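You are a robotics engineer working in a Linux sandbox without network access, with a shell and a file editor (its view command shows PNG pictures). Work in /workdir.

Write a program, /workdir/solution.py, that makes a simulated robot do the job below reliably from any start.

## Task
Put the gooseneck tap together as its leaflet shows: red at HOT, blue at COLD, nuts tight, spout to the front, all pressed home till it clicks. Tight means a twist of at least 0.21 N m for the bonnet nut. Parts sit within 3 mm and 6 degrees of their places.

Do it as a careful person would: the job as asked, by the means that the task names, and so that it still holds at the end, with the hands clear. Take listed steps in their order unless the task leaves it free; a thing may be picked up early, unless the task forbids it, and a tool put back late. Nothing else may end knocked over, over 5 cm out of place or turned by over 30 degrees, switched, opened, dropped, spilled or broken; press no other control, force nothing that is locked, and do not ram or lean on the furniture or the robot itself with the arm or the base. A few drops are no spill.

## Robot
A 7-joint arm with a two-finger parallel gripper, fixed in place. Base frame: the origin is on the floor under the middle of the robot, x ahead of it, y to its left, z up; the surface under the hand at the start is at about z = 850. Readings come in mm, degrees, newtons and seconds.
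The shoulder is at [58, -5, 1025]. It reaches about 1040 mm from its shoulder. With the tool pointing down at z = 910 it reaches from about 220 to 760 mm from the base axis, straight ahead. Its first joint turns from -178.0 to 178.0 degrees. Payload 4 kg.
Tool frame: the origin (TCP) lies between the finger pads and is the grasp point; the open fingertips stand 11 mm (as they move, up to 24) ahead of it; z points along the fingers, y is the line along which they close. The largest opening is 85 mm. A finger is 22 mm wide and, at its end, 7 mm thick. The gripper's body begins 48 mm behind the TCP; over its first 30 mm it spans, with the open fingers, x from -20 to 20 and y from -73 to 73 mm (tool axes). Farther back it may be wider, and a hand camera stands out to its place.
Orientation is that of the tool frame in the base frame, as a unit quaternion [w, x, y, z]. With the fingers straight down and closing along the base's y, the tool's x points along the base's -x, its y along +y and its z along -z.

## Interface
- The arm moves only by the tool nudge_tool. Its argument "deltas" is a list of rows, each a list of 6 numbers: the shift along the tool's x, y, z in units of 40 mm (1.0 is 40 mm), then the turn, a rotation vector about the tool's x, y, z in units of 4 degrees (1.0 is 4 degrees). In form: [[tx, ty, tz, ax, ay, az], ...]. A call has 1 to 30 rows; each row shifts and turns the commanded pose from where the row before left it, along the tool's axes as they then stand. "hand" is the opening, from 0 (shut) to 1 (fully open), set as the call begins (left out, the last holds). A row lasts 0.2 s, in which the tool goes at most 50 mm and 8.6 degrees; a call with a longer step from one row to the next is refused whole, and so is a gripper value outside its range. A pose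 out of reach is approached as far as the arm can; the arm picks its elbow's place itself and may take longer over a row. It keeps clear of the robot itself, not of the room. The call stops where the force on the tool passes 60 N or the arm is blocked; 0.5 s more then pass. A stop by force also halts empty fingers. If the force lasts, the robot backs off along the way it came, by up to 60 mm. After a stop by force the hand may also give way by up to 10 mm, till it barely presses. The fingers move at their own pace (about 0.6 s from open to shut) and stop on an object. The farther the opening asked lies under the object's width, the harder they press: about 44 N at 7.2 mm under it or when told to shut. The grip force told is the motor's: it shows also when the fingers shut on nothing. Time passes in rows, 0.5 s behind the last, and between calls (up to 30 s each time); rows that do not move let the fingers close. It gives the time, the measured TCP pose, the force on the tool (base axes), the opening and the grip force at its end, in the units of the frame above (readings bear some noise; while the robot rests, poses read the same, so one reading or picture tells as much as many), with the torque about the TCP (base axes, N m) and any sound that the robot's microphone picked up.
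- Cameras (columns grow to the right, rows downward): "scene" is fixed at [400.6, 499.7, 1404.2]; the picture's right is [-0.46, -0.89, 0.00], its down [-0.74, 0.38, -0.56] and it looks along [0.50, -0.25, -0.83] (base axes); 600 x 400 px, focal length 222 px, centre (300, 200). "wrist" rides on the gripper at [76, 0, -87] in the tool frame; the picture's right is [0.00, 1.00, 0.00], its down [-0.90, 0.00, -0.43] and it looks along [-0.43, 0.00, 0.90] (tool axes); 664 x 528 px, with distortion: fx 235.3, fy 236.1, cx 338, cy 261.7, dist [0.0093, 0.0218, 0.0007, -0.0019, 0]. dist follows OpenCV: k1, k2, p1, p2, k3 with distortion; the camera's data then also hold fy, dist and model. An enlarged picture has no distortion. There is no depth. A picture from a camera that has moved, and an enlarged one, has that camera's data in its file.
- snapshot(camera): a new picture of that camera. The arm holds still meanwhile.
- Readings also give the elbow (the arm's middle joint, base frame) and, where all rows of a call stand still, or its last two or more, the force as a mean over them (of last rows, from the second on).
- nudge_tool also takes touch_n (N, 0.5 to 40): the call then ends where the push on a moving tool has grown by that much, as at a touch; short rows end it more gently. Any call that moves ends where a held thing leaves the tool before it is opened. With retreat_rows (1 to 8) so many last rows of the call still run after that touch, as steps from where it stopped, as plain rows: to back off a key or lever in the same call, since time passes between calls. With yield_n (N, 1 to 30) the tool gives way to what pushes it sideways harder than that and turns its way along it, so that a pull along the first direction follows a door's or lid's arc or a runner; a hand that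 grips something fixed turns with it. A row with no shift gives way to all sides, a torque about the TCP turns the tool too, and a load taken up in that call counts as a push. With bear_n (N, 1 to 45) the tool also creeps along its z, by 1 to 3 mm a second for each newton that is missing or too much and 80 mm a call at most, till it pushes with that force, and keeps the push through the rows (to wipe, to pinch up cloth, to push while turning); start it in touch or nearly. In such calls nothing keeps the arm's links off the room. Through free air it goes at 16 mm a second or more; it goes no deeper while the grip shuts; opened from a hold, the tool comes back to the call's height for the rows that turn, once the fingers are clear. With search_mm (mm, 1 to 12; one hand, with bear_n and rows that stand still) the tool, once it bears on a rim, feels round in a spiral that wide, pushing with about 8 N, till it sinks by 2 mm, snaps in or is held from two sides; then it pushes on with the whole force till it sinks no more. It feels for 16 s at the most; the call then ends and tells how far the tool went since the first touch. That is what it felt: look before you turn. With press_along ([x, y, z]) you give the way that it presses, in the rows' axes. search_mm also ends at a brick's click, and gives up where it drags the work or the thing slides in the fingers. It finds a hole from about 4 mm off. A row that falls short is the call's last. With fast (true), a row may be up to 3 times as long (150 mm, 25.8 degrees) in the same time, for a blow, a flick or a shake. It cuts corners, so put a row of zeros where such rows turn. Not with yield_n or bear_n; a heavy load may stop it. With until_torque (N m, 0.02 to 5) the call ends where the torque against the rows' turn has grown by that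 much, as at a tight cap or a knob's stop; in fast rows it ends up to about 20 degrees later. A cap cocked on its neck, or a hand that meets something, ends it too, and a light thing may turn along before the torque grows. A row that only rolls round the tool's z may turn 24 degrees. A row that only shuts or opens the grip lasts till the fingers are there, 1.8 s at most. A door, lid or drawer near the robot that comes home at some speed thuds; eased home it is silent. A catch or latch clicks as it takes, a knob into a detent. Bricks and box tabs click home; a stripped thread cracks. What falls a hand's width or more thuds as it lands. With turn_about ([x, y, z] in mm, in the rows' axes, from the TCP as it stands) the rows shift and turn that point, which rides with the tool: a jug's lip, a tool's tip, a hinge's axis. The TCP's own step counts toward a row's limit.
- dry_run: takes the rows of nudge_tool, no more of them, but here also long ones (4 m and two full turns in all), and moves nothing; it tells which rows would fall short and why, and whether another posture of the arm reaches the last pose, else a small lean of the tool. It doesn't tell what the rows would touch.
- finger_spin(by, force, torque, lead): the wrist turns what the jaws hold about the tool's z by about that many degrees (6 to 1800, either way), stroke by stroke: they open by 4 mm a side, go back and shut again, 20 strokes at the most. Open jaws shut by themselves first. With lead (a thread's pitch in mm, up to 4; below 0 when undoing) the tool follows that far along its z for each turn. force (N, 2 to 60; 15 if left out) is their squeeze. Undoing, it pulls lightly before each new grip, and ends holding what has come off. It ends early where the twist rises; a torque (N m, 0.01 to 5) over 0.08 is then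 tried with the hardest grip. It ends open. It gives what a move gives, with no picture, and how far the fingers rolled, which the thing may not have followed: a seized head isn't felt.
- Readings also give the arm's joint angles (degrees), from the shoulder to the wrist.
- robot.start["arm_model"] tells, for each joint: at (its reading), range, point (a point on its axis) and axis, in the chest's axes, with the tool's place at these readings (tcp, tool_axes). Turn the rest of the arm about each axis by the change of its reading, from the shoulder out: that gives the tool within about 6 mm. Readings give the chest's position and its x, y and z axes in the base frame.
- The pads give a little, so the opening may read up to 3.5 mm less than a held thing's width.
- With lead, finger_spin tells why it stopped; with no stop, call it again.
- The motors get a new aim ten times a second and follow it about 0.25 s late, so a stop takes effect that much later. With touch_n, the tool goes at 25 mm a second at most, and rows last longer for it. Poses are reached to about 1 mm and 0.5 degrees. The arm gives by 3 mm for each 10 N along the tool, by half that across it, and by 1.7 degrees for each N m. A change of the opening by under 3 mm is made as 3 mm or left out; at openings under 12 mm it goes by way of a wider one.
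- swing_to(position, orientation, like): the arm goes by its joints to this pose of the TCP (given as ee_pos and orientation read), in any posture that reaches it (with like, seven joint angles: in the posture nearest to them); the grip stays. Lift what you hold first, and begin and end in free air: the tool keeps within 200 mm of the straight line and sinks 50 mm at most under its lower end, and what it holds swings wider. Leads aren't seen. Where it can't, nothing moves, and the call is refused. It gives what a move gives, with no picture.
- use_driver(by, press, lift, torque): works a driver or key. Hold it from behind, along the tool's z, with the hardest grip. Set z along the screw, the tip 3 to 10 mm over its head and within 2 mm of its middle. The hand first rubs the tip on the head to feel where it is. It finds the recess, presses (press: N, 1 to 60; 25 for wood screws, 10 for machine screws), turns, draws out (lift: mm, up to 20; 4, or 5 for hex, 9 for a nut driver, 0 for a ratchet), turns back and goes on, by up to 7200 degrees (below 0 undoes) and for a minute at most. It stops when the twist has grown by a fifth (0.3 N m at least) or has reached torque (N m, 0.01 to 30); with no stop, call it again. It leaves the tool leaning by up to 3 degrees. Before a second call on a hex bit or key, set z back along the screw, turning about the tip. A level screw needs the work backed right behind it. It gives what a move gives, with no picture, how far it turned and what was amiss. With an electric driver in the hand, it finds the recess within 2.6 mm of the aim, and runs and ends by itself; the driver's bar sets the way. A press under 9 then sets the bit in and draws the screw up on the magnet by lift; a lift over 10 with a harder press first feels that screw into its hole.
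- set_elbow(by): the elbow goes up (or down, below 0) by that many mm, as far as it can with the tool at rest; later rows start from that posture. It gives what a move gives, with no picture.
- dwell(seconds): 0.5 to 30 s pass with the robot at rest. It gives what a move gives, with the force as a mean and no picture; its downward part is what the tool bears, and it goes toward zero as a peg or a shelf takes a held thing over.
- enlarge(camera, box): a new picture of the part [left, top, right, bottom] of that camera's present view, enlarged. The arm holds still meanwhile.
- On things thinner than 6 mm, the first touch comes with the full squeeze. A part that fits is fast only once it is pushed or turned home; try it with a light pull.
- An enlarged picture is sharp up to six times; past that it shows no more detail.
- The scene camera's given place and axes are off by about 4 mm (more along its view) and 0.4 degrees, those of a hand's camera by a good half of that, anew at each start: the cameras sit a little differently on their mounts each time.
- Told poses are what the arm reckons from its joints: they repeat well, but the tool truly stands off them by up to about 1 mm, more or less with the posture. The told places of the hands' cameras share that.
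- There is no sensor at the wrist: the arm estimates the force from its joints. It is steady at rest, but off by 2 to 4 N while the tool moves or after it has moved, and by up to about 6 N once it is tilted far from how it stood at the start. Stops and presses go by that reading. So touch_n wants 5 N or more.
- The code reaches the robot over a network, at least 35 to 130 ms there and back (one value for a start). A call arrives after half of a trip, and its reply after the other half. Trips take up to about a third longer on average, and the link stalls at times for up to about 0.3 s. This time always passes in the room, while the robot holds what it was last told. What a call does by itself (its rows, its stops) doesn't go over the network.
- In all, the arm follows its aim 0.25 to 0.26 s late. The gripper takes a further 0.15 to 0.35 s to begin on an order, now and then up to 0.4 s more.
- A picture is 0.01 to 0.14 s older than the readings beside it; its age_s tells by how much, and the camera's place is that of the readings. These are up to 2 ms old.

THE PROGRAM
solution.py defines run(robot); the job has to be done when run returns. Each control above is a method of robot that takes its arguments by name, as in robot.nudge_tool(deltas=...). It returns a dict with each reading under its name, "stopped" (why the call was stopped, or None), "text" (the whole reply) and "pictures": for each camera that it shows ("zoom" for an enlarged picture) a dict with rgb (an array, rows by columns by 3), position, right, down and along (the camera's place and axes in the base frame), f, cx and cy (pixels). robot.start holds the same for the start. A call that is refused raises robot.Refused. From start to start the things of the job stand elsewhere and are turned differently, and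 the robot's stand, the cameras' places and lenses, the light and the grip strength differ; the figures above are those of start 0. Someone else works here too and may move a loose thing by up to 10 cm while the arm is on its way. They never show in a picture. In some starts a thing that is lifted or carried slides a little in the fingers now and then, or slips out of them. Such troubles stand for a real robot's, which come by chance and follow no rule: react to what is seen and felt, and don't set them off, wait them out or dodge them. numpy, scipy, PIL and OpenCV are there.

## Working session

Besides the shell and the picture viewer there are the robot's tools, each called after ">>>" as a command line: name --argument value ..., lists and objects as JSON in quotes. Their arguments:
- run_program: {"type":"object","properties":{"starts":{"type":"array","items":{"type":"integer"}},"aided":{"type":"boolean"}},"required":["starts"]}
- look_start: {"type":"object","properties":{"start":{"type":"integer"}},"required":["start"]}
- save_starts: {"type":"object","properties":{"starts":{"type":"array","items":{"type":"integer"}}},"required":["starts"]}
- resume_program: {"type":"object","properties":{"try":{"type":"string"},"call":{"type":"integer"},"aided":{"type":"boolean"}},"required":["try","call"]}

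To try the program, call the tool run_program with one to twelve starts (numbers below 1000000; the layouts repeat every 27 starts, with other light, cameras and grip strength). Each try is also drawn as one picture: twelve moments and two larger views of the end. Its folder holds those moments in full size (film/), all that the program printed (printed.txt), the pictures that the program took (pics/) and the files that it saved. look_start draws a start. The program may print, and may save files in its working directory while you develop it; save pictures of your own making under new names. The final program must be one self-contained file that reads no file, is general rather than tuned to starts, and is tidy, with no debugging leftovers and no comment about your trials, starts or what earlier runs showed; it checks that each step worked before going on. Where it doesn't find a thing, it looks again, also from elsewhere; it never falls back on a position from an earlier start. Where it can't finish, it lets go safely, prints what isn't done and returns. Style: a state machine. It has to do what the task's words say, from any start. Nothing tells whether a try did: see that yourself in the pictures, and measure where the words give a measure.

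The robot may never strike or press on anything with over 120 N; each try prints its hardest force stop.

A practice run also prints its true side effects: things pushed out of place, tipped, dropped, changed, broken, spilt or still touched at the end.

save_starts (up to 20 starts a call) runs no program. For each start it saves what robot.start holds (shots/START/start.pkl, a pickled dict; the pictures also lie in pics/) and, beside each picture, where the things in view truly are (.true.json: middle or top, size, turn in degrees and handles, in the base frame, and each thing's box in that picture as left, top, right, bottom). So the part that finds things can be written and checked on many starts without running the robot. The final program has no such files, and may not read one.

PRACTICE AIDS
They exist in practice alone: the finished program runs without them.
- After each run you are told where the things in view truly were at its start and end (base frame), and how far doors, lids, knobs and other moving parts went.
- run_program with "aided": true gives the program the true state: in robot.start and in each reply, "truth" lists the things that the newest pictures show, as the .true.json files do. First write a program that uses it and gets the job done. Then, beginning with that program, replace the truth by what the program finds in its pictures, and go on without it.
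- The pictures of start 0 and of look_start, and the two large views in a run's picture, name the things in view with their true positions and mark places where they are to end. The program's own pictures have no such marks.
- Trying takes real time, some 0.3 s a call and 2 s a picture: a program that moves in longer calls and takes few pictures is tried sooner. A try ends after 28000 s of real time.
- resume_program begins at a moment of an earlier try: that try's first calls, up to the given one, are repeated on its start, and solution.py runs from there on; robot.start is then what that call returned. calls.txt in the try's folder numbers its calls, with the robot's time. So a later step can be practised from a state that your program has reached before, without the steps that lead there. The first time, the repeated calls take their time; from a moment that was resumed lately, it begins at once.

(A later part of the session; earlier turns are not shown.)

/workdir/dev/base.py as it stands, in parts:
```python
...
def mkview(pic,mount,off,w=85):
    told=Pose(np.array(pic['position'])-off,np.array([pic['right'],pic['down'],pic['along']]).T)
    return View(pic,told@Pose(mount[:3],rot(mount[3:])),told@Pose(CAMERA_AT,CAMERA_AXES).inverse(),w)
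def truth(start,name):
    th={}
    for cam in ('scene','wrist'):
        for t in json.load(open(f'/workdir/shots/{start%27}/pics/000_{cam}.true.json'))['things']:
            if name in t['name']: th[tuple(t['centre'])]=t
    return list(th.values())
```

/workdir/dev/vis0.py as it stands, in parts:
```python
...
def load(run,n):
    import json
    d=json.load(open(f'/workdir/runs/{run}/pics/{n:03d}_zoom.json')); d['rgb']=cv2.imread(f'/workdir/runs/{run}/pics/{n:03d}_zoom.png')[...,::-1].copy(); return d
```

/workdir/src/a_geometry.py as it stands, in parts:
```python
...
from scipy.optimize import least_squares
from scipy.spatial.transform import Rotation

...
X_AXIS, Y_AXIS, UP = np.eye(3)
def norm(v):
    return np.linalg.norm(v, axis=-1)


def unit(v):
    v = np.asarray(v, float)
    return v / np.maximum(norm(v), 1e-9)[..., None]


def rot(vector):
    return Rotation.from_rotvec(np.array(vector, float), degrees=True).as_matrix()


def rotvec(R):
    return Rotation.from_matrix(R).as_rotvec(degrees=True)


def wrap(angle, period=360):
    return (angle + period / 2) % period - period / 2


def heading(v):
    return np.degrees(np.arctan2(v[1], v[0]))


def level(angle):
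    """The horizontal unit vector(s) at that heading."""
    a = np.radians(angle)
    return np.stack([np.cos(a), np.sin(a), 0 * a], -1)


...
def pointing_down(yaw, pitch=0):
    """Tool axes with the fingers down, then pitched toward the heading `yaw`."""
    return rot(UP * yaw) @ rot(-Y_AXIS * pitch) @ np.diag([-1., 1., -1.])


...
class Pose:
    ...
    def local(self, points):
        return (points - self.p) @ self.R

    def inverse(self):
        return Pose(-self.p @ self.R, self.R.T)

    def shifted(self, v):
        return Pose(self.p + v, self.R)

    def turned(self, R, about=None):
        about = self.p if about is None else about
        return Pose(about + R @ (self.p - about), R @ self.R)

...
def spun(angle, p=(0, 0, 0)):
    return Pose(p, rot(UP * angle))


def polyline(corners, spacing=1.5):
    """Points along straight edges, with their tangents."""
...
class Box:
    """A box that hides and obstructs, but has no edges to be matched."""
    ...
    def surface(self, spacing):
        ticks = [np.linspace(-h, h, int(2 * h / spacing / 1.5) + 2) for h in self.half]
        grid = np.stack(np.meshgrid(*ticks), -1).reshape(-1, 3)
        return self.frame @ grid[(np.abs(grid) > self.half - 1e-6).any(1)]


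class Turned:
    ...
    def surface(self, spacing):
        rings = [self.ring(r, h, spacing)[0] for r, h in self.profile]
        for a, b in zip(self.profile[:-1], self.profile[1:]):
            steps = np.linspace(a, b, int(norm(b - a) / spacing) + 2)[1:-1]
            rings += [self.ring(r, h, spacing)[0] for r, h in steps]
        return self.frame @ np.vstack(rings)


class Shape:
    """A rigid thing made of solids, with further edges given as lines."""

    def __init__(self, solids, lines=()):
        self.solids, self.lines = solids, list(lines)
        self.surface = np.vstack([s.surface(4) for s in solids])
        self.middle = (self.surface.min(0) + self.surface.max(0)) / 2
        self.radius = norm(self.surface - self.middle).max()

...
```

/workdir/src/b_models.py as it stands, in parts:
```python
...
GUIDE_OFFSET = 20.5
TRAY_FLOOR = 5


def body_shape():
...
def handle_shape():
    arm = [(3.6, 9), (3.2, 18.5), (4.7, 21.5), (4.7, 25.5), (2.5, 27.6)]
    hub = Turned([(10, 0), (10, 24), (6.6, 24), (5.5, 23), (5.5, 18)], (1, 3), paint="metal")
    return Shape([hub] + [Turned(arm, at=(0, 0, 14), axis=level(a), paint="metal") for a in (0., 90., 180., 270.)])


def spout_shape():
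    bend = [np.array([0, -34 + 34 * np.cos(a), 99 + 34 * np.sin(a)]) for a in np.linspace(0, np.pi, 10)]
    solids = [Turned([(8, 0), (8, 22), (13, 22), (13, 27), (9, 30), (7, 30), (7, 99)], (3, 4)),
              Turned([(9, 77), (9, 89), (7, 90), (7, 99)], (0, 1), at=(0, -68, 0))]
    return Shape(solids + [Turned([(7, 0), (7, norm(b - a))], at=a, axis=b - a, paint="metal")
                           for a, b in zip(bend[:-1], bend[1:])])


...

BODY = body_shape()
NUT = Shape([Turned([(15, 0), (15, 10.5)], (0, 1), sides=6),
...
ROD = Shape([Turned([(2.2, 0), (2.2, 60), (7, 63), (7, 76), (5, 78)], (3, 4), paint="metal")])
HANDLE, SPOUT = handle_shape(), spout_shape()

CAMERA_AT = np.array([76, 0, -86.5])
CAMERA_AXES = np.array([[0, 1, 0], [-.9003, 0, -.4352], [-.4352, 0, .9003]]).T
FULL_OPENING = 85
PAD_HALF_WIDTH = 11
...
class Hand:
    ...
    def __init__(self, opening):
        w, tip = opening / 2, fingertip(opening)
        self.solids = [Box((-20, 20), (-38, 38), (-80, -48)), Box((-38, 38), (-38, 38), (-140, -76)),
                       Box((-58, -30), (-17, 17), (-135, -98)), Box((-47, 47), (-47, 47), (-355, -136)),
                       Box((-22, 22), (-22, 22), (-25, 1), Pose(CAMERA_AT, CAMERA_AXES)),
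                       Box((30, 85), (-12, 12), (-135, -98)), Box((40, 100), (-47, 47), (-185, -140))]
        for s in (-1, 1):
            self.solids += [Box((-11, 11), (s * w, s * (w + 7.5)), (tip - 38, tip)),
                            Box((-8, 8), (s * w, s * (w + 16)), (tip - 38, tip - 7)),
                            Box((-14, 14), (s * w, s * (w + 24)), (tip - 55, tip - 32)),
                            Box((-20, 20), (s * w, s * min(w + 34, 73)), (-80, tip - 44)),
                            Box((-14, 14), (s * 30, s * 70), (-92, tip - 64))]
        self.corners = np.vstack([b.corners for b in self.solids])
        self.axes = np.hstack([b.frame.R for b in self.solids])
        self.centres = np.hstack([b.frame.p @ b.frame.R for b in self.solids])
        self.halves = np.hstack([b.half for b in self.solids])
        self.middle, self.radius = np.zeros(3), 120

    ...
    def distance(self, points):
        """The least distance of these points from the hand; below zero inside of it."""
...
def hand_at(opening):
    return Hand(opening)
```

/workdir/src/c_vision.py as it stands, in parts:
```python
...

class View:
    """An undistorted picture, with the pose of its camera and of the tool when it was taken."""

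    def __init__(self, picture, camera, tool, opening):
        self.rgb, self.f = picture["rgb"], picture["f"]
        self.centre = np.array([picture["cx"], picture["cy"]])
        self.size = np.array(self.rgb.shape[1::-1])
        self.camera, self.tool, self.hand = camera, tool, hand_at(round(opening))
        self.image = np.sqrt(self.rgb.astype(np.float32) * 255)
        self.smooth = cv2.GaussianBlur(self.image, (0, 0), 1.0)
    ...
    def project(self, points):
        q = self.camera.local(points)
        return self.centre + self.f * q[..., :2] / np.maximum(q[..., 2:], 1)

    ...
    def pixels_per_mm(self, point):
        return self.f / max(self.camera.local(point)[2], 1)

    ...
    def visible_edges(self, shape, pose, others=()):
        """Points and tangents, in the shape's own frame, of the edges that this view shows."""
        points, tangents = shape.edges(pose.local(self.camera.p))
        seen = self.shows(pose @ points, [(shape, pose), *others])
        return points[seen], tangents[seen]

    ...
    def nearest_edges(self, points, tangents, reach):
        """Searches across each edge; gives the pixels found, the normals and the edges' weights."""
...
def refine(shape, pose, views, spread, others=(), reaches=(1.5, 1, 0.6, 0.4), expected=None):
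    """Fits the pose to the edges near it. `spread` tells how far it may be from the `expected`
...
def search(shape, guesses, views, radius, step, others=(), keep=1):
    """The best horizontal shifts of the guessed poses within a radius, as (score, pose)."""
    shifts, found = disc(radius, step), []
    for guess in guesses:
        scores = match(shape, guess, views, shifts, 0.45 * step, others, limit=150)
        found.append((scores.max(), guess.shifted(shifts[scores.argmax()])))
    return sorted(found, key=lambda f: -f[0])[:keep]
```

View /workdir/start0/pics/000_scene.png

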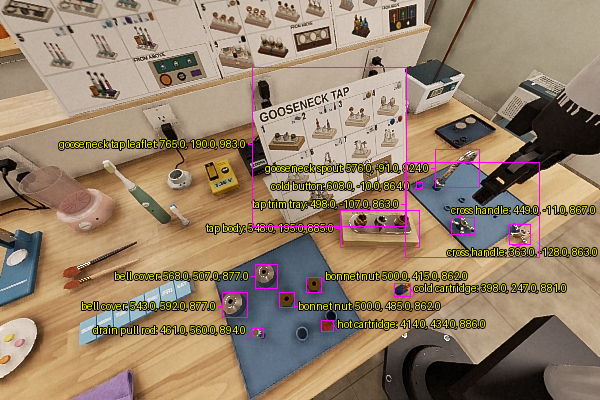

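```bash
cd /workdir; cat solution.py; cat dev/t1.py; python3 -c "
import json
for cam in ('scene','wrist'):
    for t in json.load(open(f'shots/0/pics/000_{cam}.true.json'))['things']: print(cam,{k:v for k,v in t.items() if k!='box'})
"; ls runs runs/006_start0
```

```text
import sys; sys.path.insert(0,'/workdir/dev')
from arm0 import *
def run(robot):
    a=Arm(robot)
    start=int(os.getcwd().split('start')[-1])
    B=np.array(truth(start,'tap body')[0]['centre']); B[2]=920
    a.go([a.p[0],a.p[1],1130])
    p=np.array([450,0,1130.]); R=down(-60)
    qq=a.kin.ik(p,R,[0,20,0,80,0,80,30],100); print(qq)
    w=Rotation.from_matrix(R).as_quat()
    a.call('swing_to',position=list(p),orientation=[w[3],w[0],w[1],w[2]],like=[float(x) for x in qq]); print(a.q)
    for y in (-320,-150,20,190,360,510):
        X=np.array([500,y,865.]); R=down(-90 if y<0 else -90 if y<100 else 0 if y<300 else 60)
        c=np.array([min(500,np.sqrt(max(600**2-y*y,380**2))),min(y,440),1210.])
        a.fly(c-R@CAM_AT,R)
        a.zoom(X,190,'survey')
    a.go(np.r_[B[:2],1110])
    for yaw in (45,-45,-135,-225):
        a.fly(np.r_[B[:2],1030],down(yaw+heading(B)))
        a.zoom(B,70,'cal')
    for yaw,off,z in ((-180,[76,0],1030),(-90,[0,0],1120),(-90,[-100,0],1060),(0,[76,0],1030),(0,[0,100],1030),(0,[0,-100],1030)):
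        R=down(yaw)
        a.fly(np.r_[B[:2]+off,z] if off!=[76,0] else np.r_[(B-R@CAM_AT)[:2],z],R)
        a.zoom(B,70,'cal')
    a.fly(B+[-110,0,110],down(0,30)); a.zoom(B,70,'cal')
    a.fly(B+[-60,0,110],down(0,0))
    for w in (40,):
        a.grip(w,4); a.zoom(a.p+a.R@[0,0,10],25,'finger')
    a.save()
from base import *
m=pickle.load(open('mounts.pkl','rb'))[0]
V=lambda n:mkview(loadpic('004_start0',n),m[4:],np.array([2.2,.1,2.8]))
ims=[];txt=[]
for sh,ns,p,yaw in ((BODY,(12,14),[548,195,850],61),(cartridge_shape('red'),(19,22),[414,434,855],151),(BELL,(34,36),[568,507,855],0),(NUT,(41,43),[500,415,855],-90),(ROD,(48,50),[460,560,855],0),(HANDLE,(56,58),[449,-11,855],-143),(SPOUT,(70,73),[530,-65,855],3)):
    t=time.time(); vs=[V(n) for n in ns]; g=spun(yaw,p)
    s,g=search(sh,[g],vs,6,1)[0]
    g=refine(sh,g,vs,(9,9,3,3,3,5),reaches=(2.5,1.5,1,.6,.4))
    print(round(s,2),g.p,g.yaw.round(1),g.axis*57.3,quality(sh,g,vs).round(2),np.round(paint_share(sh,g,vs),2),round(time.time()-t,2),len(sh.surface))
    ims+=[draw(v,[(sh,g)]) for v in vs]
sheet(ims,5,'m1.png',400)
scene {'name': 'tap body', 'centre': [548.0, 195.0, 885.0], 'size': [190.0, 90.0, 70.0], 'yaw': 61.0, 'tilt': 0, 'foot_top_z': [850.0, 920.0]}
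scene {'name': 'hot cartridge', 'centre': [414.0, 434.0, 886.0], 'size': [18.0, 24.0, 62.0], 'yaw': 151.0, 'tilt': 0, 'foot_top_z': [855.0, 917.0]}
scene {'name': 'bell cover', 'centre': [568.0, 507.0, 877.0], 'size': [46.0, 46.0, 45.0], 'yaw': 155.0, 'tilt': 0, 'foot_top_z': [855.0, 900.0]}
scene {'name': 'cold cartridge', 'centre': [398.0, 247.0, 881.0], 'size': [18.0, 24.0, 62.0], 'yaw': 138.0, 'tilt': 0, 'foot_top_z': [850.0, 912.0]}
scene {'name': 'bell cover', 'centre': [543.0, 592.0, 877.0], 'size': [46.0, 46.0, 45.0], 'yaw': 67.0, 'tilt': 0, 'foot_top_z': [855.0, 900.0]}
scene {'name': 'drain pull rod', 'centre': [461.0, 560.0, 894.0], 'size': [14.0, 14.0, 78.0], 'yaw': -90.0, 'tilt': 2, 'foot_top_z': [855.0, 933.0]}
scene {'name': 'bonnet nut', 'centre': [500.0, 415.0, 862.0], 'size': [30.0, 35.0, 14.0], 'yaw': -90.0, 'tilt': 0, 'foot_top_z': [855.0, 869.0]}
scene {'name': 'cross handle', 'centre': [449.0, -11.0, 867.0], 'size': [56.0, 56.0, 24.0], 'yaw': -143.0, 'tilt': 1, 'foot_top_z': [854.0, 880.0]}
scene {'name': 'bonnet nut', 'centre': [500.0, 485.0, 862.0], 'size': [30.0, 35.0, 14.0], 'yaw': -90.0, 'tilt': 0, 'foot_top_z': [855.0, 869.0]}
scene {'name': 'cross handle', 'centre': [363.0, -128.0, 863.0], 'size': [56.0, 56.0, 24.0], 'yaw': -21.0, 'tilt': 6, 'foot_top_z': [847.0, 879.0]}
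scene {'name': 'cold button', 'centre': [608.0, -10.0, 864.0], 'size': [18.0, 18.0, 15.0], 'yaw': 90.0, 'tilt': 90, 'foot_top_z': [851.0, 876.0]}
scene {'name': 'gooseneck spout', 'centre': [576.0, -91.0, 924.0], 'size': [26.0, 90.0, 140.0], 'yaw': 0.0, 'tilt': 2, 'foot_top_z': [852.0, 996.0]}
scene {'name': 'tap trim tray', 'centre': [498.0, -107.0, 863.0], 'size': [260.0, 250.0, 26.0], 'yaw': -90.0, 'tilt': 0, 'foot_top_z': [850.0, 876.0]}
scene {'name': 'gooseneck tap leaflet', 'centre': [765.0, 190.0, 983.0], 'size': [420.0, 193.0, 265.0], 'yaw': -90.0, 'tilt': 0, 'foot_top_z': [850.0, 1115.0]}
wrist {'name': 'tap body', 'centre': [548.0, 195.0, 885.0], 'size': [190.0, 90.0, 70.0], 'yaw': 61.0, 'tilt': 0, 'foot_top_z': [850.0, 920.0]}
wrist {'name': 'hot cartridge', 'centre': [414.0, 434.0, 886.0], 'size': [18.0, 24.0, 62.0], 'yaw': 151.0, 'tilt': 0, 'foot_top_z': [855.0, 917.0]}
wrist {'name': 'bell cover', 'centre': [568.0, 507.0, 877.0], 'size': [46.0, 46.0, 45.0], 'yaw': 155.0, 'tilt': 0, 'foot_top_z': [855.0, 900.0]}
wrist {'name': 'cold cartridge', 'centre': [398.0, 247.0, 881.0], 'size': [18.0, 24.0, 62.0], 'yaw': 138.0, 'tilt': 0, 'foot_top_z': [850.0, 912.0]}
wrist {'name': 'bell cover', 'centre': [543.0, 592.0, 877.0], 'size': [46.0, 46.0, 45.0], 'yaw': 67.0, 'tilt': 0, 'foot_top_z': [855.0, 900.0]}
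wrist {'name': 'drain pull rod', 'centre': [461.0, 560.0, 894.0], 'size': [14.0, 14.0, 78.0], 'yaw': -90.0, 'tilt': 2, 'foot_top_z': [855.0, 933.0]}
wrist {'name': 'bonnet nut', 'centre': [500.0, 415.0, 862.0], 'size': [30.0, 35.0, 14.0], 'yaw': -90.0, 'tilt': 0, 'foot_top_z': [855.0, 869.0]}
wrist {'name': 'cross handle', 'centre': [449.0, -11.0, 867.0], 'size': [56.0, 56.0, 24.0], 'yaw': -143.0, 'tilt': 1, 'foot_top_z': [854.0, 880.0]}
wrist {'name': 'bonnet nut', 'centre': [500.0, 485.0, 862.0], 'size': [30.0, 35.0, 14.0], 'yaw': -90.0, 'tilt': 0, 'foot_top_z': [855.0, 869.0]}
wrist {'name': 'cross handle', 'centre': [363.0, -128.0, 863.0], 'size': [56.0, 56.0, 24.0], 'yaw': -21.0, 'tilt': 6, 'foot_top_z': [847.0, 879.0]}
wrist {'name': 'cold button', 'centre': [608.0, -10.0, 864.0], 'size': [18.0, 18.0, 15.0], 'yaw': 90.0, 'tilt': 90, 'foot_top_z': [851.0, 876.0]}
wrist {'name': 'gooseneck spout', 'centre': [576.0, -91.0, 924.0], 'size': [26.0, 90.0, 140.0], 'yaw': 0.0, 'tilt': 2, 'foot_top_z': [852.0, 996.0]}
wrist {'name': 'tap trim tray', 'centre': [498.0, -107.0, 863.0], 'size': [260.0, 250.0, 26.0], 'yaw': -90.0, 'tilt': 0, 'foot_top_z': [850.0, 876.0]}
wrist {'name': 'gooseneck tap leaflet', 'centre': [765.0, 190.0, 983.0], 'size': [420.0, 193.0, 265.0], 'yaw': -90.0, 'tilt': 0, 'foot_top_z': [850.0, 1115.0]}
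runs:
003_start0
004_start0
005_start0
006_start0
006_start10
006_start5
006_start7

runs/006_start0:
calls.txt
film
film.png
pics
printed.txt
shots.pkl
solution.py
```

```bash
cd /workdir/dev; cat > t2.py <<'E'
from base import *
for s in range(27):
    b=truth(s,'tap body')[0]; c=np.array(b['centre']); l=truth(s,'leaflet')
    rs=[norm((c+level(b['yaw'])*k*51)[:2]) for k in(-1,0,1)]
    st=pickle.load(open(f'/workdir/shots/{s}/start.pkl','rb'))
    sc=st['pictures']['scene']
    print(s,c[:2],b['yaw'],np.round(rs),[(t['centre'],t['yaw'],t['size']) for t in l],np.round(sc['position']),np.round(sc['f']),np.round(st['ee_pos']))
print(st.keys()); print(st['arm_model'])
E
python3 t2.py
```

```text
0 [548. 195.] 61.0 [544. 582. 621.] [([765.0, 190.0, 983.0], -90.0, [420.0, 193.0, 265.0])] [ 401.  500. 1404.] 222.0 [ 446.  112. 1116.]
1 [577.  83.] 124.0 [607. 583. 563.] [] [ 220. -499. 1404.] 226.0 [ 367.   86. 1148.]
2 [583. 109.] -104.0 [616. 593. 574.] [] [ 400. -649. 1564.] 268.0 [ 221.  305. 1116.]
3 [536. 119.] 10.0 [498. 549. 600.] [([813.0, 141.0, 983.0], -90.0, [420.0, 193.0, 265.0])] [ 221.  499. 1404.] 277.0 [ 457.  -54. 1113.]
4 [517. 209.] 155.0 [594. 558. 524.] [] [ 400. -499. 1404.] 287.0 [ 376.   -1. 1180.]
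5 [491.  67.] 77.0 [480. 496. 516.] [([715.0, 90.0, 983.0], -90.0, [420.0, 193.0, 265.0])] [ 220.  499. 1404.] 224.0 [ 370.  -71. 1137.]
6 [614. 138.] -93.0 [645. 629. 618.] [] [ 400. -499. 1564.] 295.0 [ 302.  296. 1150.]
7 [408.  13.] 173.0 [459. 408. 358.] [([709.0, 17.0, 983.0], -90.0, [420.0, 193.0, 265.0])] [ 220.  649. 1564.] 227.0 [ 377.    4. 1131.]
8 [558. 200.] -67.0 [592. 593. 598.] [] [ 400.  500. 1564.] 234.0 [ 260.  272. 1120.]
9 [548. -49.] 1.0 [500. 550. 601.] [] [ 401. -499. 1404.] 217.0 [ 321. -195. 1216.]
10 [654. 146.] -57.0 [654. 670. 690.] [] [  50.  499. 1564.] 258.0 [ 356. -120. 1195.]
11 [529.   3.] -5.0 [478. 529. 580.] [([815.0, 40.0, 983.0], -90.0, [420.0, 193.0, 265.0])] [ 221. -650. 1564.] 246.0 [ 489.  189. 1122.]
12 [550.  78.] 61.0 [526. 556. 588.] [] [ 221.  650. 1564.] 226.0 [ 410. -208. 1144.]
13 [507. 109.] -101.0 [541. 519. 501.] [([715.0, 90.0, 983.0], -90.0, [420.0, 193.0, 265.0])] [ 220. -499. 1404.] 252.0 [ 399.  154. 1138.]
14 [508. 143.] 81.0 [509. 528. 551.] [] [ 400.  500. 1564.] 305.0 [ 257.  276. 1136.]
15 [480. 161.] 16.0 [455. 506. 557.] [] [ 220. -499. 1404.] 258.0 [ 176.  332. 1177.]
16 [567.  64.] 102.0 [578. 571. 568.] [] [ 220. -649. 1404.] 290.0 [ 373.   49. 1188.]
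17 [460.  36.] -163.0 [511. 461. 412.] [] [ 400.  499. 1404.] 223.0 [ 268.  264. 1181.]
18 [525. 102.] 6.0 [484. 535. 586.] [] [ 221.  500. 1564.] 237.0 [ 445. -118. 1114.]
19 [630.  64.] -85.0 [636. 633. 635.] [] [ 400.  499. 1564.] 312.0 [ 374.   43. 1134.]
20 [508. 162.] -66.0 [530. 533. 541.] [] [ 220. -499. 1404.] 304.0 [ 264.  267. 1151.]
21 [438. 169.] 126.0 [485. 469. 459.] [] [ 220.  500. 1404.] 233.0 [  98.  364. 1190.]
22 [504. 100.] 81.0 [498. 514. 534.] [([765.0, 90.0, 983.0], -90.0, [420.0, 193.0, 265.0])] [  51.  649. 1404.] 284.0 [ 376.  -10. 1134.]
23 [541. 119.] -23.0 [513. 554. 596.] [] [ 401. -649. 1405.] 281.0 [ 337.  169. 1154.]
24 [503. 181.] 72.0 [505. 535. 567.] [] [ 400.  500. 1564.] 286.0 [ 246.  284. 1128.]
25 [488. 131.] -169.0 [556. 505. 454.] [([715.0, 40.0, 983.0], -90.0, [420.0, 193.0, 265.0])] [  51.  650. 1404.] 263.0 [ 376.   13. 1157.]
26 [541. 128.] 178.0 [605. 556. 507.] [] [ 400. -499. 1564.] 280.0 [ 352. -131. 1177.]
dict_keys(['stopped', 'text', 'time_s', 'ee_pos', 'orientation', 'contact_force', 'moment', 'gripper_width', 'finger_force', 'joint angles', 'elbow', 'chest position', 'chest axes', 'pictures', 'arm_model'])
{'at': [-18.48, 1.08, 6.09, 81.49, -0.11, 97.49, -155.44], 'range': [[-175.0, 175.0], [-126.0, 126.0], [-175.0, 175.0], [2.0, 145.0], [-175.0, 175.0], [-117.0, 117.0], [-175.0, 175.0]], 'point': [[60.0, 0.0, -128.4], [58.3, -5.1, 0.0], [60.0, -12.4, 210.3], [66.4, -7.8, 420.7], [257.1, -87.9, 447.7], [352.7, -131.4, 461.4], [352.6, -131.2, 293.9]], 'axis': [[0.0, 0.0, 1.0], [0.317, 0.9484, 0.0], [-0.0178, 0.0059, -0.9998], [0.4157, 0.9095, -0.002], [-0.9019, 0.412, -0.1295], [0.4155, 0.9096, -0.0001], [0.0008, -0.0002, 1.0]], 'slides': [False, False, False, False, False, False, False], 'tcp': [352.5, -131.2, 151.9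], 'tool_axes': [[-1.0, -0.0002, 0.0008], [-0.0002, 1.0, 0.0002], [-0.0008, 0.0002, -1.0]]}
```

```bash
cd /workdir; cat > src/d_arm.py <<'E'


# ---------------------------------------------------------------------------------------------
# The arm
# ---------------------------------------------------------------------------------------------

class Setback(Exception):
    """A step has not worked; the job looks again and goes on from what it sees."""


def blend(start, goal, step, turn_step, long_way=False):
    """Poses from just after `start` to `goal`; the turn about the vertical may go the long way round."""
    spin = wrap(goal.yaw - start.yaw)
    spin -= long_way * np.copysign(360, spin)
    rest = rotvec(rot(-UP * spin) @ goal.R @ start.R.T)
    count = int(max(norm(goal.p - start.p) / step, (abs(spin) + norm(rest)) / turn_step)) + 1
    return [Pose(start.p + (goal.p - start.p) * t, rot(UP * spin * t) @ rot(rest * t) @ start.R)
            for t in np.arange(1, count + 1) / count]


class Kinematics:
    """Foretells the joint angles, so that paths stay within reach and clear of the joints' limits."""

    def __init__(self, start):
        model = start["arm_model"]
        chest = Pose(start["chest position"], np.array(start["chest axes"]).T)
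        self.at, self.limits = np.array(model["at"]), np.array(model["range"])
        self.limits[3] = 14, 132    # the elbow neither stretched out nor folded onto the arm
        self.points, self.axes = chest @ model["point"], unit(model["axis"] @ chest.R.T)
        self.tool = chest @ Pose(model["tcp"], np.array(model["tool_axes"]).T)

    def forward(self, joints):
        R, shift, points, axes = np.eye(3), np.zeros(3), [], []
        for turn, point, axis in zip(rot(self.axes * (joints - self.at)[:, None]), self.points, self.axes):
            points.append(R @ point + shift)
            axes.append(R @ axis)
            R, shift = R @ turn, shift + R @ (point - turn @ point)
        return Pose(shift, R) @ self.tool, np.array(points), np.array(axes)

    def solve(self, pose, joints, free=np.ones(7)):
        """The joint angles nearest to the given ones that bring the tool to the pose, or None."""
        for _ in range(25):
            tool, points, axes = self.forward(joints)
            error = np.r_[(pose.p - tool.p) / 300, np.radians(rotvec(pose.R @ tool.R.T))]
            if np.abs(error).max() < 2e-3:
                return joints
            J = np.c_[np.cross(axes, tool.p - points) / 300, axes].T * free
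            step = np.degrees(J.T @ np.linalg.solve(J @ J.T + 1e-3 * np.eye(6), error))
            joints = joints + step * min(1, 25 / np.abs(step).max())
        return None

    def margin(self, joints):
        """How many degrees the joints are from their limits."""
        return -np.inf if joints is None else min((joints - self.limits[:, 0]).min(), (self.limits[:, 1] - joints).min())

    def posture(self, pose):
        """The joint angles at this pose with the elbow up, or None."""
        wrist = pose.p - 310 * pose.axis
        if norm(wrist - self.points[1]) > 735:
            return None
        joints = np.array([heading(wrist), 30, 0, 80, 0, 70, 0.])
        joints[6] = wrap(self.forward(joints)[0].yaw - pose.yaw)
        joints = self.solve(pose, joints, free=np.array([1, 1, 0, 1, 1, 1, 1]))
        return None if joints is None else wrap(joints)

    def track(self, poses, joints):
        """The joint angles after following the poses, or None where the arm could not."""
        least = min(3, self.margin(joints) - 1)
        for pose in poses:
            joints = self.solve(pose, joints)
            if self.margin(joints) < least:
                return None
        return joints


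class Arm:
    """Moves the robot through poses, and keeps its latest readings."""

    def __init__(self, robot):
        self.robot, self.kinematics = robot, Kinematics(robot.start)
        self.read(robot.start)
        self.aim = self.tool

    def read(self, reply):
        w, x, y, z = reply["orientation"]
        self.tool = Pose(reply["ee_pos"], Rotation.from_quat([x, y, z, w]).as_matrix())
        self.joints, self.opening = np.array(reply["joint angles"]), reply["gripper_width"]
        self.force, self.moment = np.array(reply["contact_force"]), np.array(reply["moment"])
        self.text = reply["text"]
        self.stopped = bool(reply["stopped"]) or "out of reach" in self.text

    def call(self, control, **arguments):
        self.read(getattr(self.robot, control)(**arguments))
        self.aim = self.tool

    def follow(self, poses, **options):
        """Goes through the poses, one row each; tells whether it came to the end."""
        for first in range(0, len(poses), 30):
            rows, aim = [], self.aim
            for pose in poses[first:first + 30]:
                rows.append(np.r_[aim.local(pose.p) / 40, rotvec(aim.R.T @ pose.R) / 4].tolist())
                aim = pose
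            self.call("nudge_tool", deltas=rows, **options)
            if self.stopped:
                return False
            # Rows count from the commanded pose, which friction keeps a little off the measured one.
            if "bear_n" not in options and norm(aim.p - self.tool.p) < 2:
                self.aim = blend(aim, self.tool, np.inf, np.inf)[0] if not options else aim
        return True

    def move(self, goal, step=20, **options):
        return self.follow(blend(self.aim, goal, step, 6) + [goal], **options)

    def wait(self, rows, **options):
        return self.follow([self.aim] * rows, **options)

    def set_hand(self, opening):
        self.wait(2, hand=float(np.clip(opening / FULL_OPENING, 0, 1)))
E
python3 - <<'E'
import re
s=open('/workdir/src/d_arm.py').read()
s=s.replace("""                self.aim = blend(aim, self.tool, np.inf, np.inf)[0] if not options else aim
""","""                self.aim = aim.turned(rot(0.2 * rotvec(self.tool.R @ aim.R.T))).shifted(0.2 * (self.tool.p - aim.p))
""")
open('/workdir/src/d_arm.py','w').write(s)
E
cd dev; cat > t3.py <<'E'
from base import *
for s in (0,5,7,10,26):
    st=pickle.load(open(f'/workdir/shots/{s}/start.pkl','rb'))
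    K=Kinematics(st); print(st['joint angles'], K.points[1])
    t=time.time()
    for p,y,pi in (([500,0,1000],0,0),([500,0,1000],90,0),([500,0,1000],-90,0),([500,0,1000],170,0),([720,0,1030],0,0),([750,0,910],0,0),([543,592,880],47,25),([543,592,880],227,-25),([300,0,1000],0,0),([500,0,880],90,-62),([500,0,880],180,-62),([500,0,880],0,-62)):
        q=K.posture(Pose(p,pointing_down(y,pi)))
        if s==0: print(p,y,pi,q,K.margin(q))
    print(time.time()-t)
E
python3 t3.py
```

```text
[-26.7, 22.6, -65.1, 78.6, 20.5, 91.3, 144.0] [  57.6    -4.88 1024.8 ]
[500, 0, 1000] 0 0 [  -0.19   20.23    0.     90.28    0.01   69.49 -179.84] -4.837599585138349
[500, 0, 1000] 90 0 [ -0.19  20.24   0.    90.27   0.01  69.49 -89.85] 41.73346063399731
[500, 0, 1000] -90 0 [-0.18 20.24  0.   90.26  0.01 69.49 90.15] 41.739295750761016
[500, 0, 1000] 170 0 [-0.19 20.23  0.   90.27  0.01 69.49 -9.83] 41.7275020130881
[720, 0, 1030] 0 0 [  -0.13   59.26    0.     12.28    0.    108.45 -179.89] -4.891077435066876
[750, 0, 910] 0 0 [  -0.13   63.2     0.     25.9     0.     90.89 -179.9 ] -4.896105762996314
[543, 592, 880] 47 25 [ 51.43  53.9    0.    57.02   2.71  44.17 174.02] 0.9797435841624065
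[543, 592, 880] 227 -25 [51.43 53.9   0.   57.02  2.7  44.18 -5.98] 43.015036591111425
[300, 0, 1000] 0 0 [  -0.33   -6.07    0.    121.24    0.01   64.82 -179.7 ] -4.700938819380383
[500, 0, 880] 90 -62 [  31.7    52.59    0.     91.58   49.08   83.74 -149.95] 25.053988592027565
[500, 0, 880] 180 -62 [ -0.47  48.92   0.   159.67   0.4  -90.6    0.22] -27.673662318124343
[500, 0, 880] 0 -62 [  -0.13   77.83    0.     28.46    0.13  135.7  -179.86] -18.703404937953337
0.01799297332763672
[-127.0, -28.9, -71.0, 88.0, -27.8, 100.7, -127.1] [  55.6    3.3 1024.9]
0.0156707763671875
[109.9, -31.6, 68.2, 92.2, 29.5, 99.2, 140.2] [  65.2     1.83 1024.8 ]
0.016599178314208984
[-1.5, 1.0, 21.6, 78.3, -0.4, 100.8, -157.0] [  59.9    -5.28 1024.9 ]
0.015917301177978516
[-18.5, 1.1, 6.1, 81.5, -0.1, 97.5, -155.4] [  58.4   -5.1 1024.9]
0.014090776443481445
```

```bash
cd /workdir; sed -i 's/^from scipy.spatial.transform import Rotation/from scipy.spatial import cKDTree\nfrom scipy.spatial.transform import Rotation/' src/a_geometry.py
cat > src/e_bench.py <<'E'


# ---------------------------------------------------------------------------------------------
# The bench as far as it is known, and clear paths over it
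# ---------------------------------------------------------------------------------------------

class Thing:
    def __init__(self, shape, pose=None):
        self.shape, self.pose = shape, pose

    @property
    def middle(self):
        return self.pose @ self.shape.middle

    @property
    def points(self):
        return self.pose @ self.shape.surface


class Obstacles:
    def __init__(self, things, floor):
        self.points, self.floor = np.vstack([t.points for t in things] + [np.zeros((1, 3))]), floor
        self.tree = cKDTree(self.points)

    def from_hand(self, tool, opening):
        """The hand's distance from the things; its palm and camera also count against the trays' rims."""
        hand = hand_at(round(opening))
        near = self.points[self.tree.query_ball_point(tool @ (0, 0, -130), 270)]
        lowest = (tool @ hand.corners[hand.corners[:, 2] < -45])[:, 2].min()
        return min(hand.distance(tool.local(near)), lowest - self.floor - TRAY_RIM)

    def from_shape(self, shape, pose):
        points = pose @ shape.surface[::2]
        return min(self.tree.query(points, distance_upper_bound=60)[0].min() - 2, points[:, 2].min() - self.floor)


class Bench:
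    """Knows what stands where and what the hand holds, and takes the hand from place to place."""
    ROOM = 18

    def __init__(self, arm):
        self.arm, self.things, self.table = arm, [], TABLE_HEIGHT
        self.held, self.grasp = None, None

    def standing(self, *but):
        return [t for t in self.things if t.pose is not None and t is not self.held and t not in but]

    def obstacles(self, *but):
        return Obstacles(self.standing(*but), self.table)

    def clearance(self, tool, obstacles):
        """The room around the hand as it is now, with what it holds, if it were at that pose."""
        room = min(obstacles.from_hand(tool, self.arm.opening), tool.p[2] - self.table - 25)
        return min(room, obstacles.from_shape(self.held.shape, tool @ self.grasp)) if self.held else room

    def detours(self, start, goal):
        """Lists of corners from start to goal: the straight way first, then ever higher and nearer to the robot."""
        yield [goal]
        for rise, reach in ((0, 900), (40, 900), (90, 680), (40, 600), (140, 600), (90, 480), (200, 520)):
            height = min(max(start.p[2], goal.p[2]) + rise, self.table + 350)
            up, over = (Pose(np.r_[end.p[:2] * min(1, reach / norm(end.p[:2])), max(height, end.p[2])], end.R)
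                        for end in (start, goal))
            yield [up, over, goal]
            hub = blend(up, over, np.inf, np.inf)[0]
            middle = level(heading(up.p + over.p)) * 460 + UP * height
            yield [up, Pose(middle, pointing_down(heading(middle) + 180)), over, goal]

    def route(self, goal):
        """A clear path to the goal that the arm can follow, as its legs; or None."""
        arm, obstacles = self.arm, self.obstacles()
        ends = [(end.p, self.clearance(end, obstacles)) for end in (arm.aim, goal)]

        def clear(pose):
            needed = min([self.ROOM] + [room - 1 + 0.1 * norm(pose.p - end) for end, room in ends])
            return self.clearance(pose, obstacles) >= needed

        for corners in self.detours(arm.aim, goal):
            legs, start, joints = [], arm.aim, arm.joints
            for corner in corners:
                for long_way in (False, True)[:1 + (abs(wrap(corner.yaw - start.yaw)) > 1)]:
                    leg = blend(start, corner, 35, 7.5, long_way)
                    after = arm.kinematics.track(leg[::-2][::-1], joints)
                    if after is not None and all(map(clear, leg)):
                        legs.append(leg + [corner])
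                        start, joints = corner, after
                        break
                else:
                    break
            else:
                return legs
        return None

    def travel(self, goal):
        """Takes the hand to the goal; tells whether there was a way."""
        self.arm.raise_elbow()
        legs = self.route(goal)
        if legs is None:
            return False
        if not self.arm.follow(sum(legs, []) + [goal]):
            raise Setback("the arm was stopped on its way")
        return True
E
python3 - <<'E'
s=open('/workdir/src/e_bench.py').read()
s=s.replace("            hub = blend(up, over, np.inf, np.inf)[0]\n","")
open('/workdir/src/e_bench.py','w').write(s)
s=open('/workdir/src/d_arm.py').read()
s+='''
    def raise_elbow(self):
        """The elbow sinks sideways as the arm works; this brings it back to the top."""
        upright = self.kinematics.posture(self.tool)
        if upright is not None and self.kinematics.margin(upright) > 5 and abs(wrap(self.joints[2])) > 35:
            self.call("set_elbow", by=200)
'''
open('/workdir/src/d_arm.py','w').write(s)
s=open('/workdir/src/b_models.py').read()
s=s.replace("TRAY_FLOOR = 5\n","TABLE_HEIGHT = 850\nTRAY_FLOOR, TRAY_RIM = 5, 8\n")
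s=s.replace("at=(0, 0, 14), axis=level(a)","at=(0, 0, 12), axis=level(a)")
s=s.replace("HANDLE, SPOUT = handle_shape(), spout_shape()\n",'''HANDLE, SPOUT = handle_shape(), spout_shape()
LEAFLET = leaflet_shape()
''')
s=s.replace('''BODY = body_shape()''','''def leaflet_shape():
    """A board on a stand. It faces -x, and its origin is the middle of its foot."""
    board = Pose((0, 0, 0), rot(Y_AXIS * 30))
    outline = [board @ corner for corner in ((0, -210, 0), (0, -210, 305), (0, 210, 305), (0, 210, 0), (0, -210, 0))]
    return Shape([Box((0.5, 4), (-210, 210), (0, 305), board)], [polyline(outline, 10)], spacing=10)


BODY = body_shape()''')
open('/workdir/src/b_models.py','w').write(s)
s=open('/workdir/src/a_geometry.py').read()
s=s.replace("def __init__(self, solids, lines=()):","def __init__(self, solids, lines=(), spacing=4):").replace("s.surface(4) for s in solids","s.surface(spacing) for s in solids")
open('/workdir/src/a_geometry.py','w').write(s)
E
cat > src/f_eye.py <<'E'


# ---------------------------------------------------------------------------------------------
# Looking with the hand camera
# ---------------------------------------------------------------------------------------------

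class Eye:
    def __init__(self, arm, bench):
        self.arm, self.bench = arm, bench
        self.lens = arm.robot.start["pictures"]["wrist"]
        self.error = Pose()    # how the camera truly sits, relative to how it is told to sit
        self.offsets = []      # of the camera's told place from the tool's

    def take(self, point, radius):
        """An enlarged picture of a ball around the point, from where the hand is."""
        (height, width), f = self.lens["rgb"].shape[:2], self.lens["f"]
        q = (self.arm.tool @ MOUNT @ self.error).local(point)
        half = np.clip(radius * f * norm(q) / q[2] ** 2, height / 12, height / 2 - 2) * np.array([width / height, 1])
        centre = np.clip((self.lens["cx"], self.lens["cy"]) + f * q[:2] / q[2], half, (width, height) - half)
        box = np.round(np.r_[centre - half, centre + half]).astype(int).tolist()
        picture = self.arm.robot.enlarge(camera="wrist", box=box)["pictures"]["zoom"]
        told = told_pose(picture)
        self.offsets.append(told.p - (told @ MOUNT.inverse()).R @ MOUNT.p - self.arm.tool.p)
        told = told.shifted(-np.median(self.offsets, 0))
        return View(picture, told @ self.error, told @ MOUNT.inverse(), self.arm.opening)

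    def viewpoints(self, point, radius, distance, earlier, yaw, pitch):
        """Tool poses that see the ball from another side than the earlier views do, the handiest first."""
        slants, sides, scales = (g.ravel() for g in np.meshgrid((8, 20, 32, 44), np.arange(0, 360, 20), (1, 1.25, 1.6)))
        rays = level(sides) * np.sin(np.radians(slants))[:, None] + UP * np.cos(np.radians(slants))[:, None]
        cost = 2 * np.abs(slants - 26) + 300 * (scales - 1)
        for view in earlier:
            cost = cost + 25 * np.maximum(35 - np.degrees(np.arccos(rays @ unit(view.camera.p - point) * 0.9999)), 0)
        eyes, now, found = point + rays * distance * scales[:, None], self.arm.aim, []
        spread = np.degrees(np.arcsin(np.minimum(radius / distance / scales, 1)))
        for turn, lean in itertools.product(np.arange(-180, 180, 20), (0, -20, 20) if pitch is None else (pitch,)):
            R = pointing_down(now.yaw + turn, lean)
            across, down = np.degrees(np.arctan2((-rays @ R @ MOUNT.R)[:, :2].T, -rays @ R @ MOUNT.axis))
            fits = (np.abs(across) + spread < 45) & (down - spread > -44) & (down + spread < 10)
            places = eyes - R @ MOUNT.p
            effort = 0.4 * norm(places - now.p) + 3 * abs(lean) + np.abs(across) + np.abs(down + 15)
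            effort += 0.7 * abs(turn) if yaw is None else 10 * abs(wrap(now.yaw + turn - yaw))
            found += [(c, p, R) for c, p in zip((cost + effort)[fits], places[fits])]
        return (Pose(p, R) for _, p, R in sorted(found, key=lambda f: f[0]))

    def look(self, point, radius, distance=220, earlier=(), yaw=None, pitch=None):
        """Goes to where the ball around the point can be seen well, and takes its picture."""
        bench, kinematics = self.bench, self.arm.kinematics
        obstacles, tries = bench.obstacles(), 0
        screens = obstacles.points[(norm(obstacles.points - point) > radius) & (obstacles.points[:, 2] > point[2])] - point
        for tool in self.viewpoints(point, radius, distance, earlier, yaw, pitch):
            if kinematics.margin(kinematics.posture(tool)) < 12 or tool.p[2] < bench.lowest_unknown:
                continue
            if bench.clearance(tool, obstacles) < 25:
                continue
            ray = unit(tool @ MOUNT.p - point)
            if (norm(screens - np.outer(screens @ ray, ray)) < min(0.4 * radius, 15)).sum() > 5:
                continue
            if bench.travel(tool):
                return self.take(point, radius)
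            tries += 1
            if tries > 8:
                break
        raise Setback("there is no place to look from")

    def calibrate(self, body):
        """Finds how the camera sits on its mount, from views of the tap body at several turns of the hand."""
        views, top = [], body.pose @ (0, 0, 55)
        for turn, pitch in ((45, 0), (135, 0), (180, -25), (225, 0), (270, 25), (315, 0)):
            views.append(self.look(top, 75, 230, views[-2:], heading(top) + turn, pitch))
        told = [view.camera @ self.error.inverse() for view in views]
        poses = [refine(BODY, search(BODY, [body.pose], [view], 9, 1)[0][1], [view], (9, 9, 3, 0.3, 0.3, 3))
                 for view in views]
        x = np.r_[body.pose.p, body.pose.yaw, np.zeros(6)]

        def errors(x):
            body.pose, self.error = spun(x[3], x[:3]), Pose(x[4:7], rot(x[7:]))
            values = [[(x[2] - TABLE_HEIGHT) / 1.5], x[4:7] / 4, x[7:] / 0.5]
            for view, camera, (points, found, normals, weight) in zip(views, told, edges):
                view.camera = camera @ self.error
                across = ((view.project(body.pose @ points) - found) * normals).sum(1)
                values.append(across * weight / view.pixels_per_mm(top) / 0.4)
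            return np.concatenate(values)

        for reach in (0.8, 0.8, 0.6):
            edges = []
            for view, pose in zip(views, poses):
                points, tangents = view.visible_edges(BODY, pose)
                edges.append((points, *view.nearest_edges(pose @ points, tangents @ pose.R.T, reach * view.pixels_per_mm(top))))
            x = least_squares(errors, x, loss="soft_l1", f_scale=0.5).x
            errors(x)
            poses = [body.pose] * len(views)
        self.bench.table = body.pose.p[2]
        return views
E
python3 - <<'E'
s=open('/workdir/src/b_models.py').read()
s=s.replace('''CAMERA_AT = np.array([76, 0, -86.5])
CAMERA_AXES = np.array([[0, 1, 0], [-.9003, 0, -.4352], [-.4352, 0, .9003]]).T
''','''MOUNT = Pose((76, 0, -86.5), np.array([[0, 1, 0], [-.90032, 0, -.43523], [-.43523, 0, .90032]]).T)
''').replace("Pose(CAMERA_AT, CAMERA_AXES)","MOUNT")
open('/workdir/src/b_models.py','w').write(s)
s=open('/workdir/src/c_vision.py').read()
s=s.replace('''class View:
''','''def told_pose(picture):
    axes = np.array([picture["right"], picture["down"], picture["along"]]).T
    return Pose(picture["position"], Rotation.from_matrix(axes).as_matrix())


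class View:
''')
open('/workdir/src/c_vision.py','w').write(s)
s=open('/workdir/src/e_bench.py').read()
s=s.replace("        self.held, self.grasp = None, None\n","        self.held, self.grasp = None, None\n        self.lowest_unknown = 0\n")
open('/workdir/src/e_bench.py','w').write(s)
s=open('/workdir/dev/base.py').read()
s=s.replace("told@Pose(CAMERA_AT,CAMERA_AXES).inverse()","told@MOUNT.inverse()")
open('/workdir/dev/base.py','w').write(s)
E
cat runs/004_start0/pics/012_zoom.json; cat runs/006_start0/calls.txt | head -20; python3 -c "
import pickle
st=pickle.load(open('/workdir/shots/0/start.pkl','rb')); print({k:v for k,v in st['pictures']['wrist'].items() if k!='rgb'})"
```

```text
{"position": [522.8, 196.4, 1168.2], "right": [0.0035, 1.0, -0.001], "down": [0.9879, -0.0032, 0.1555], "along": [0.1555, -0.0015, -0.9879], "f": 871.0, "cx": 332.9, "cy": 308.4, "age_s": 0.036}1 1.3 s nudge_tool
2 4.3 s swing_to
3 7.5 s nudge_tool
4 7.7 s enlarge
5 9.9 s nudge_tool
6 10.0 s enlarge
7 11.4 s nudge_tool
8 11.5 s enlarge
9 14.7 s nudge_tool
10 14.8 s enlarge
11 17.5 s nudge_tool
12 17.6 s enlarge
13 19.6 s nudge_tool
14 19.7 s enlarge
15 22.5 s nudge_tool
16 29.8 s nudge_tool
17 33.2 s nudge_tool
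18 33.4 s enlarge
19 40.0 s nudge_tool
20 41.4 s nudge_tool
{'position': array([ 372.7,  111.7, 1203.1]), 'right': array([-5.e-04,  1.e+00,  8.e-04]), 'down': array([9.014e-01, 1.000e-04, 4.328e-01]), 'along': array([ 4.328e-01,  9.000e-04, -9.014e-01]), 'f': 235.3, 'cx': 338.0, 'cy': 261.7, 'fy': 236.1, 'dist': array([ 0.0093,  0.0218,  0.0007, -0.0019,  0.    ]), 'model': 'radial', 'age_s': 0.02}
```

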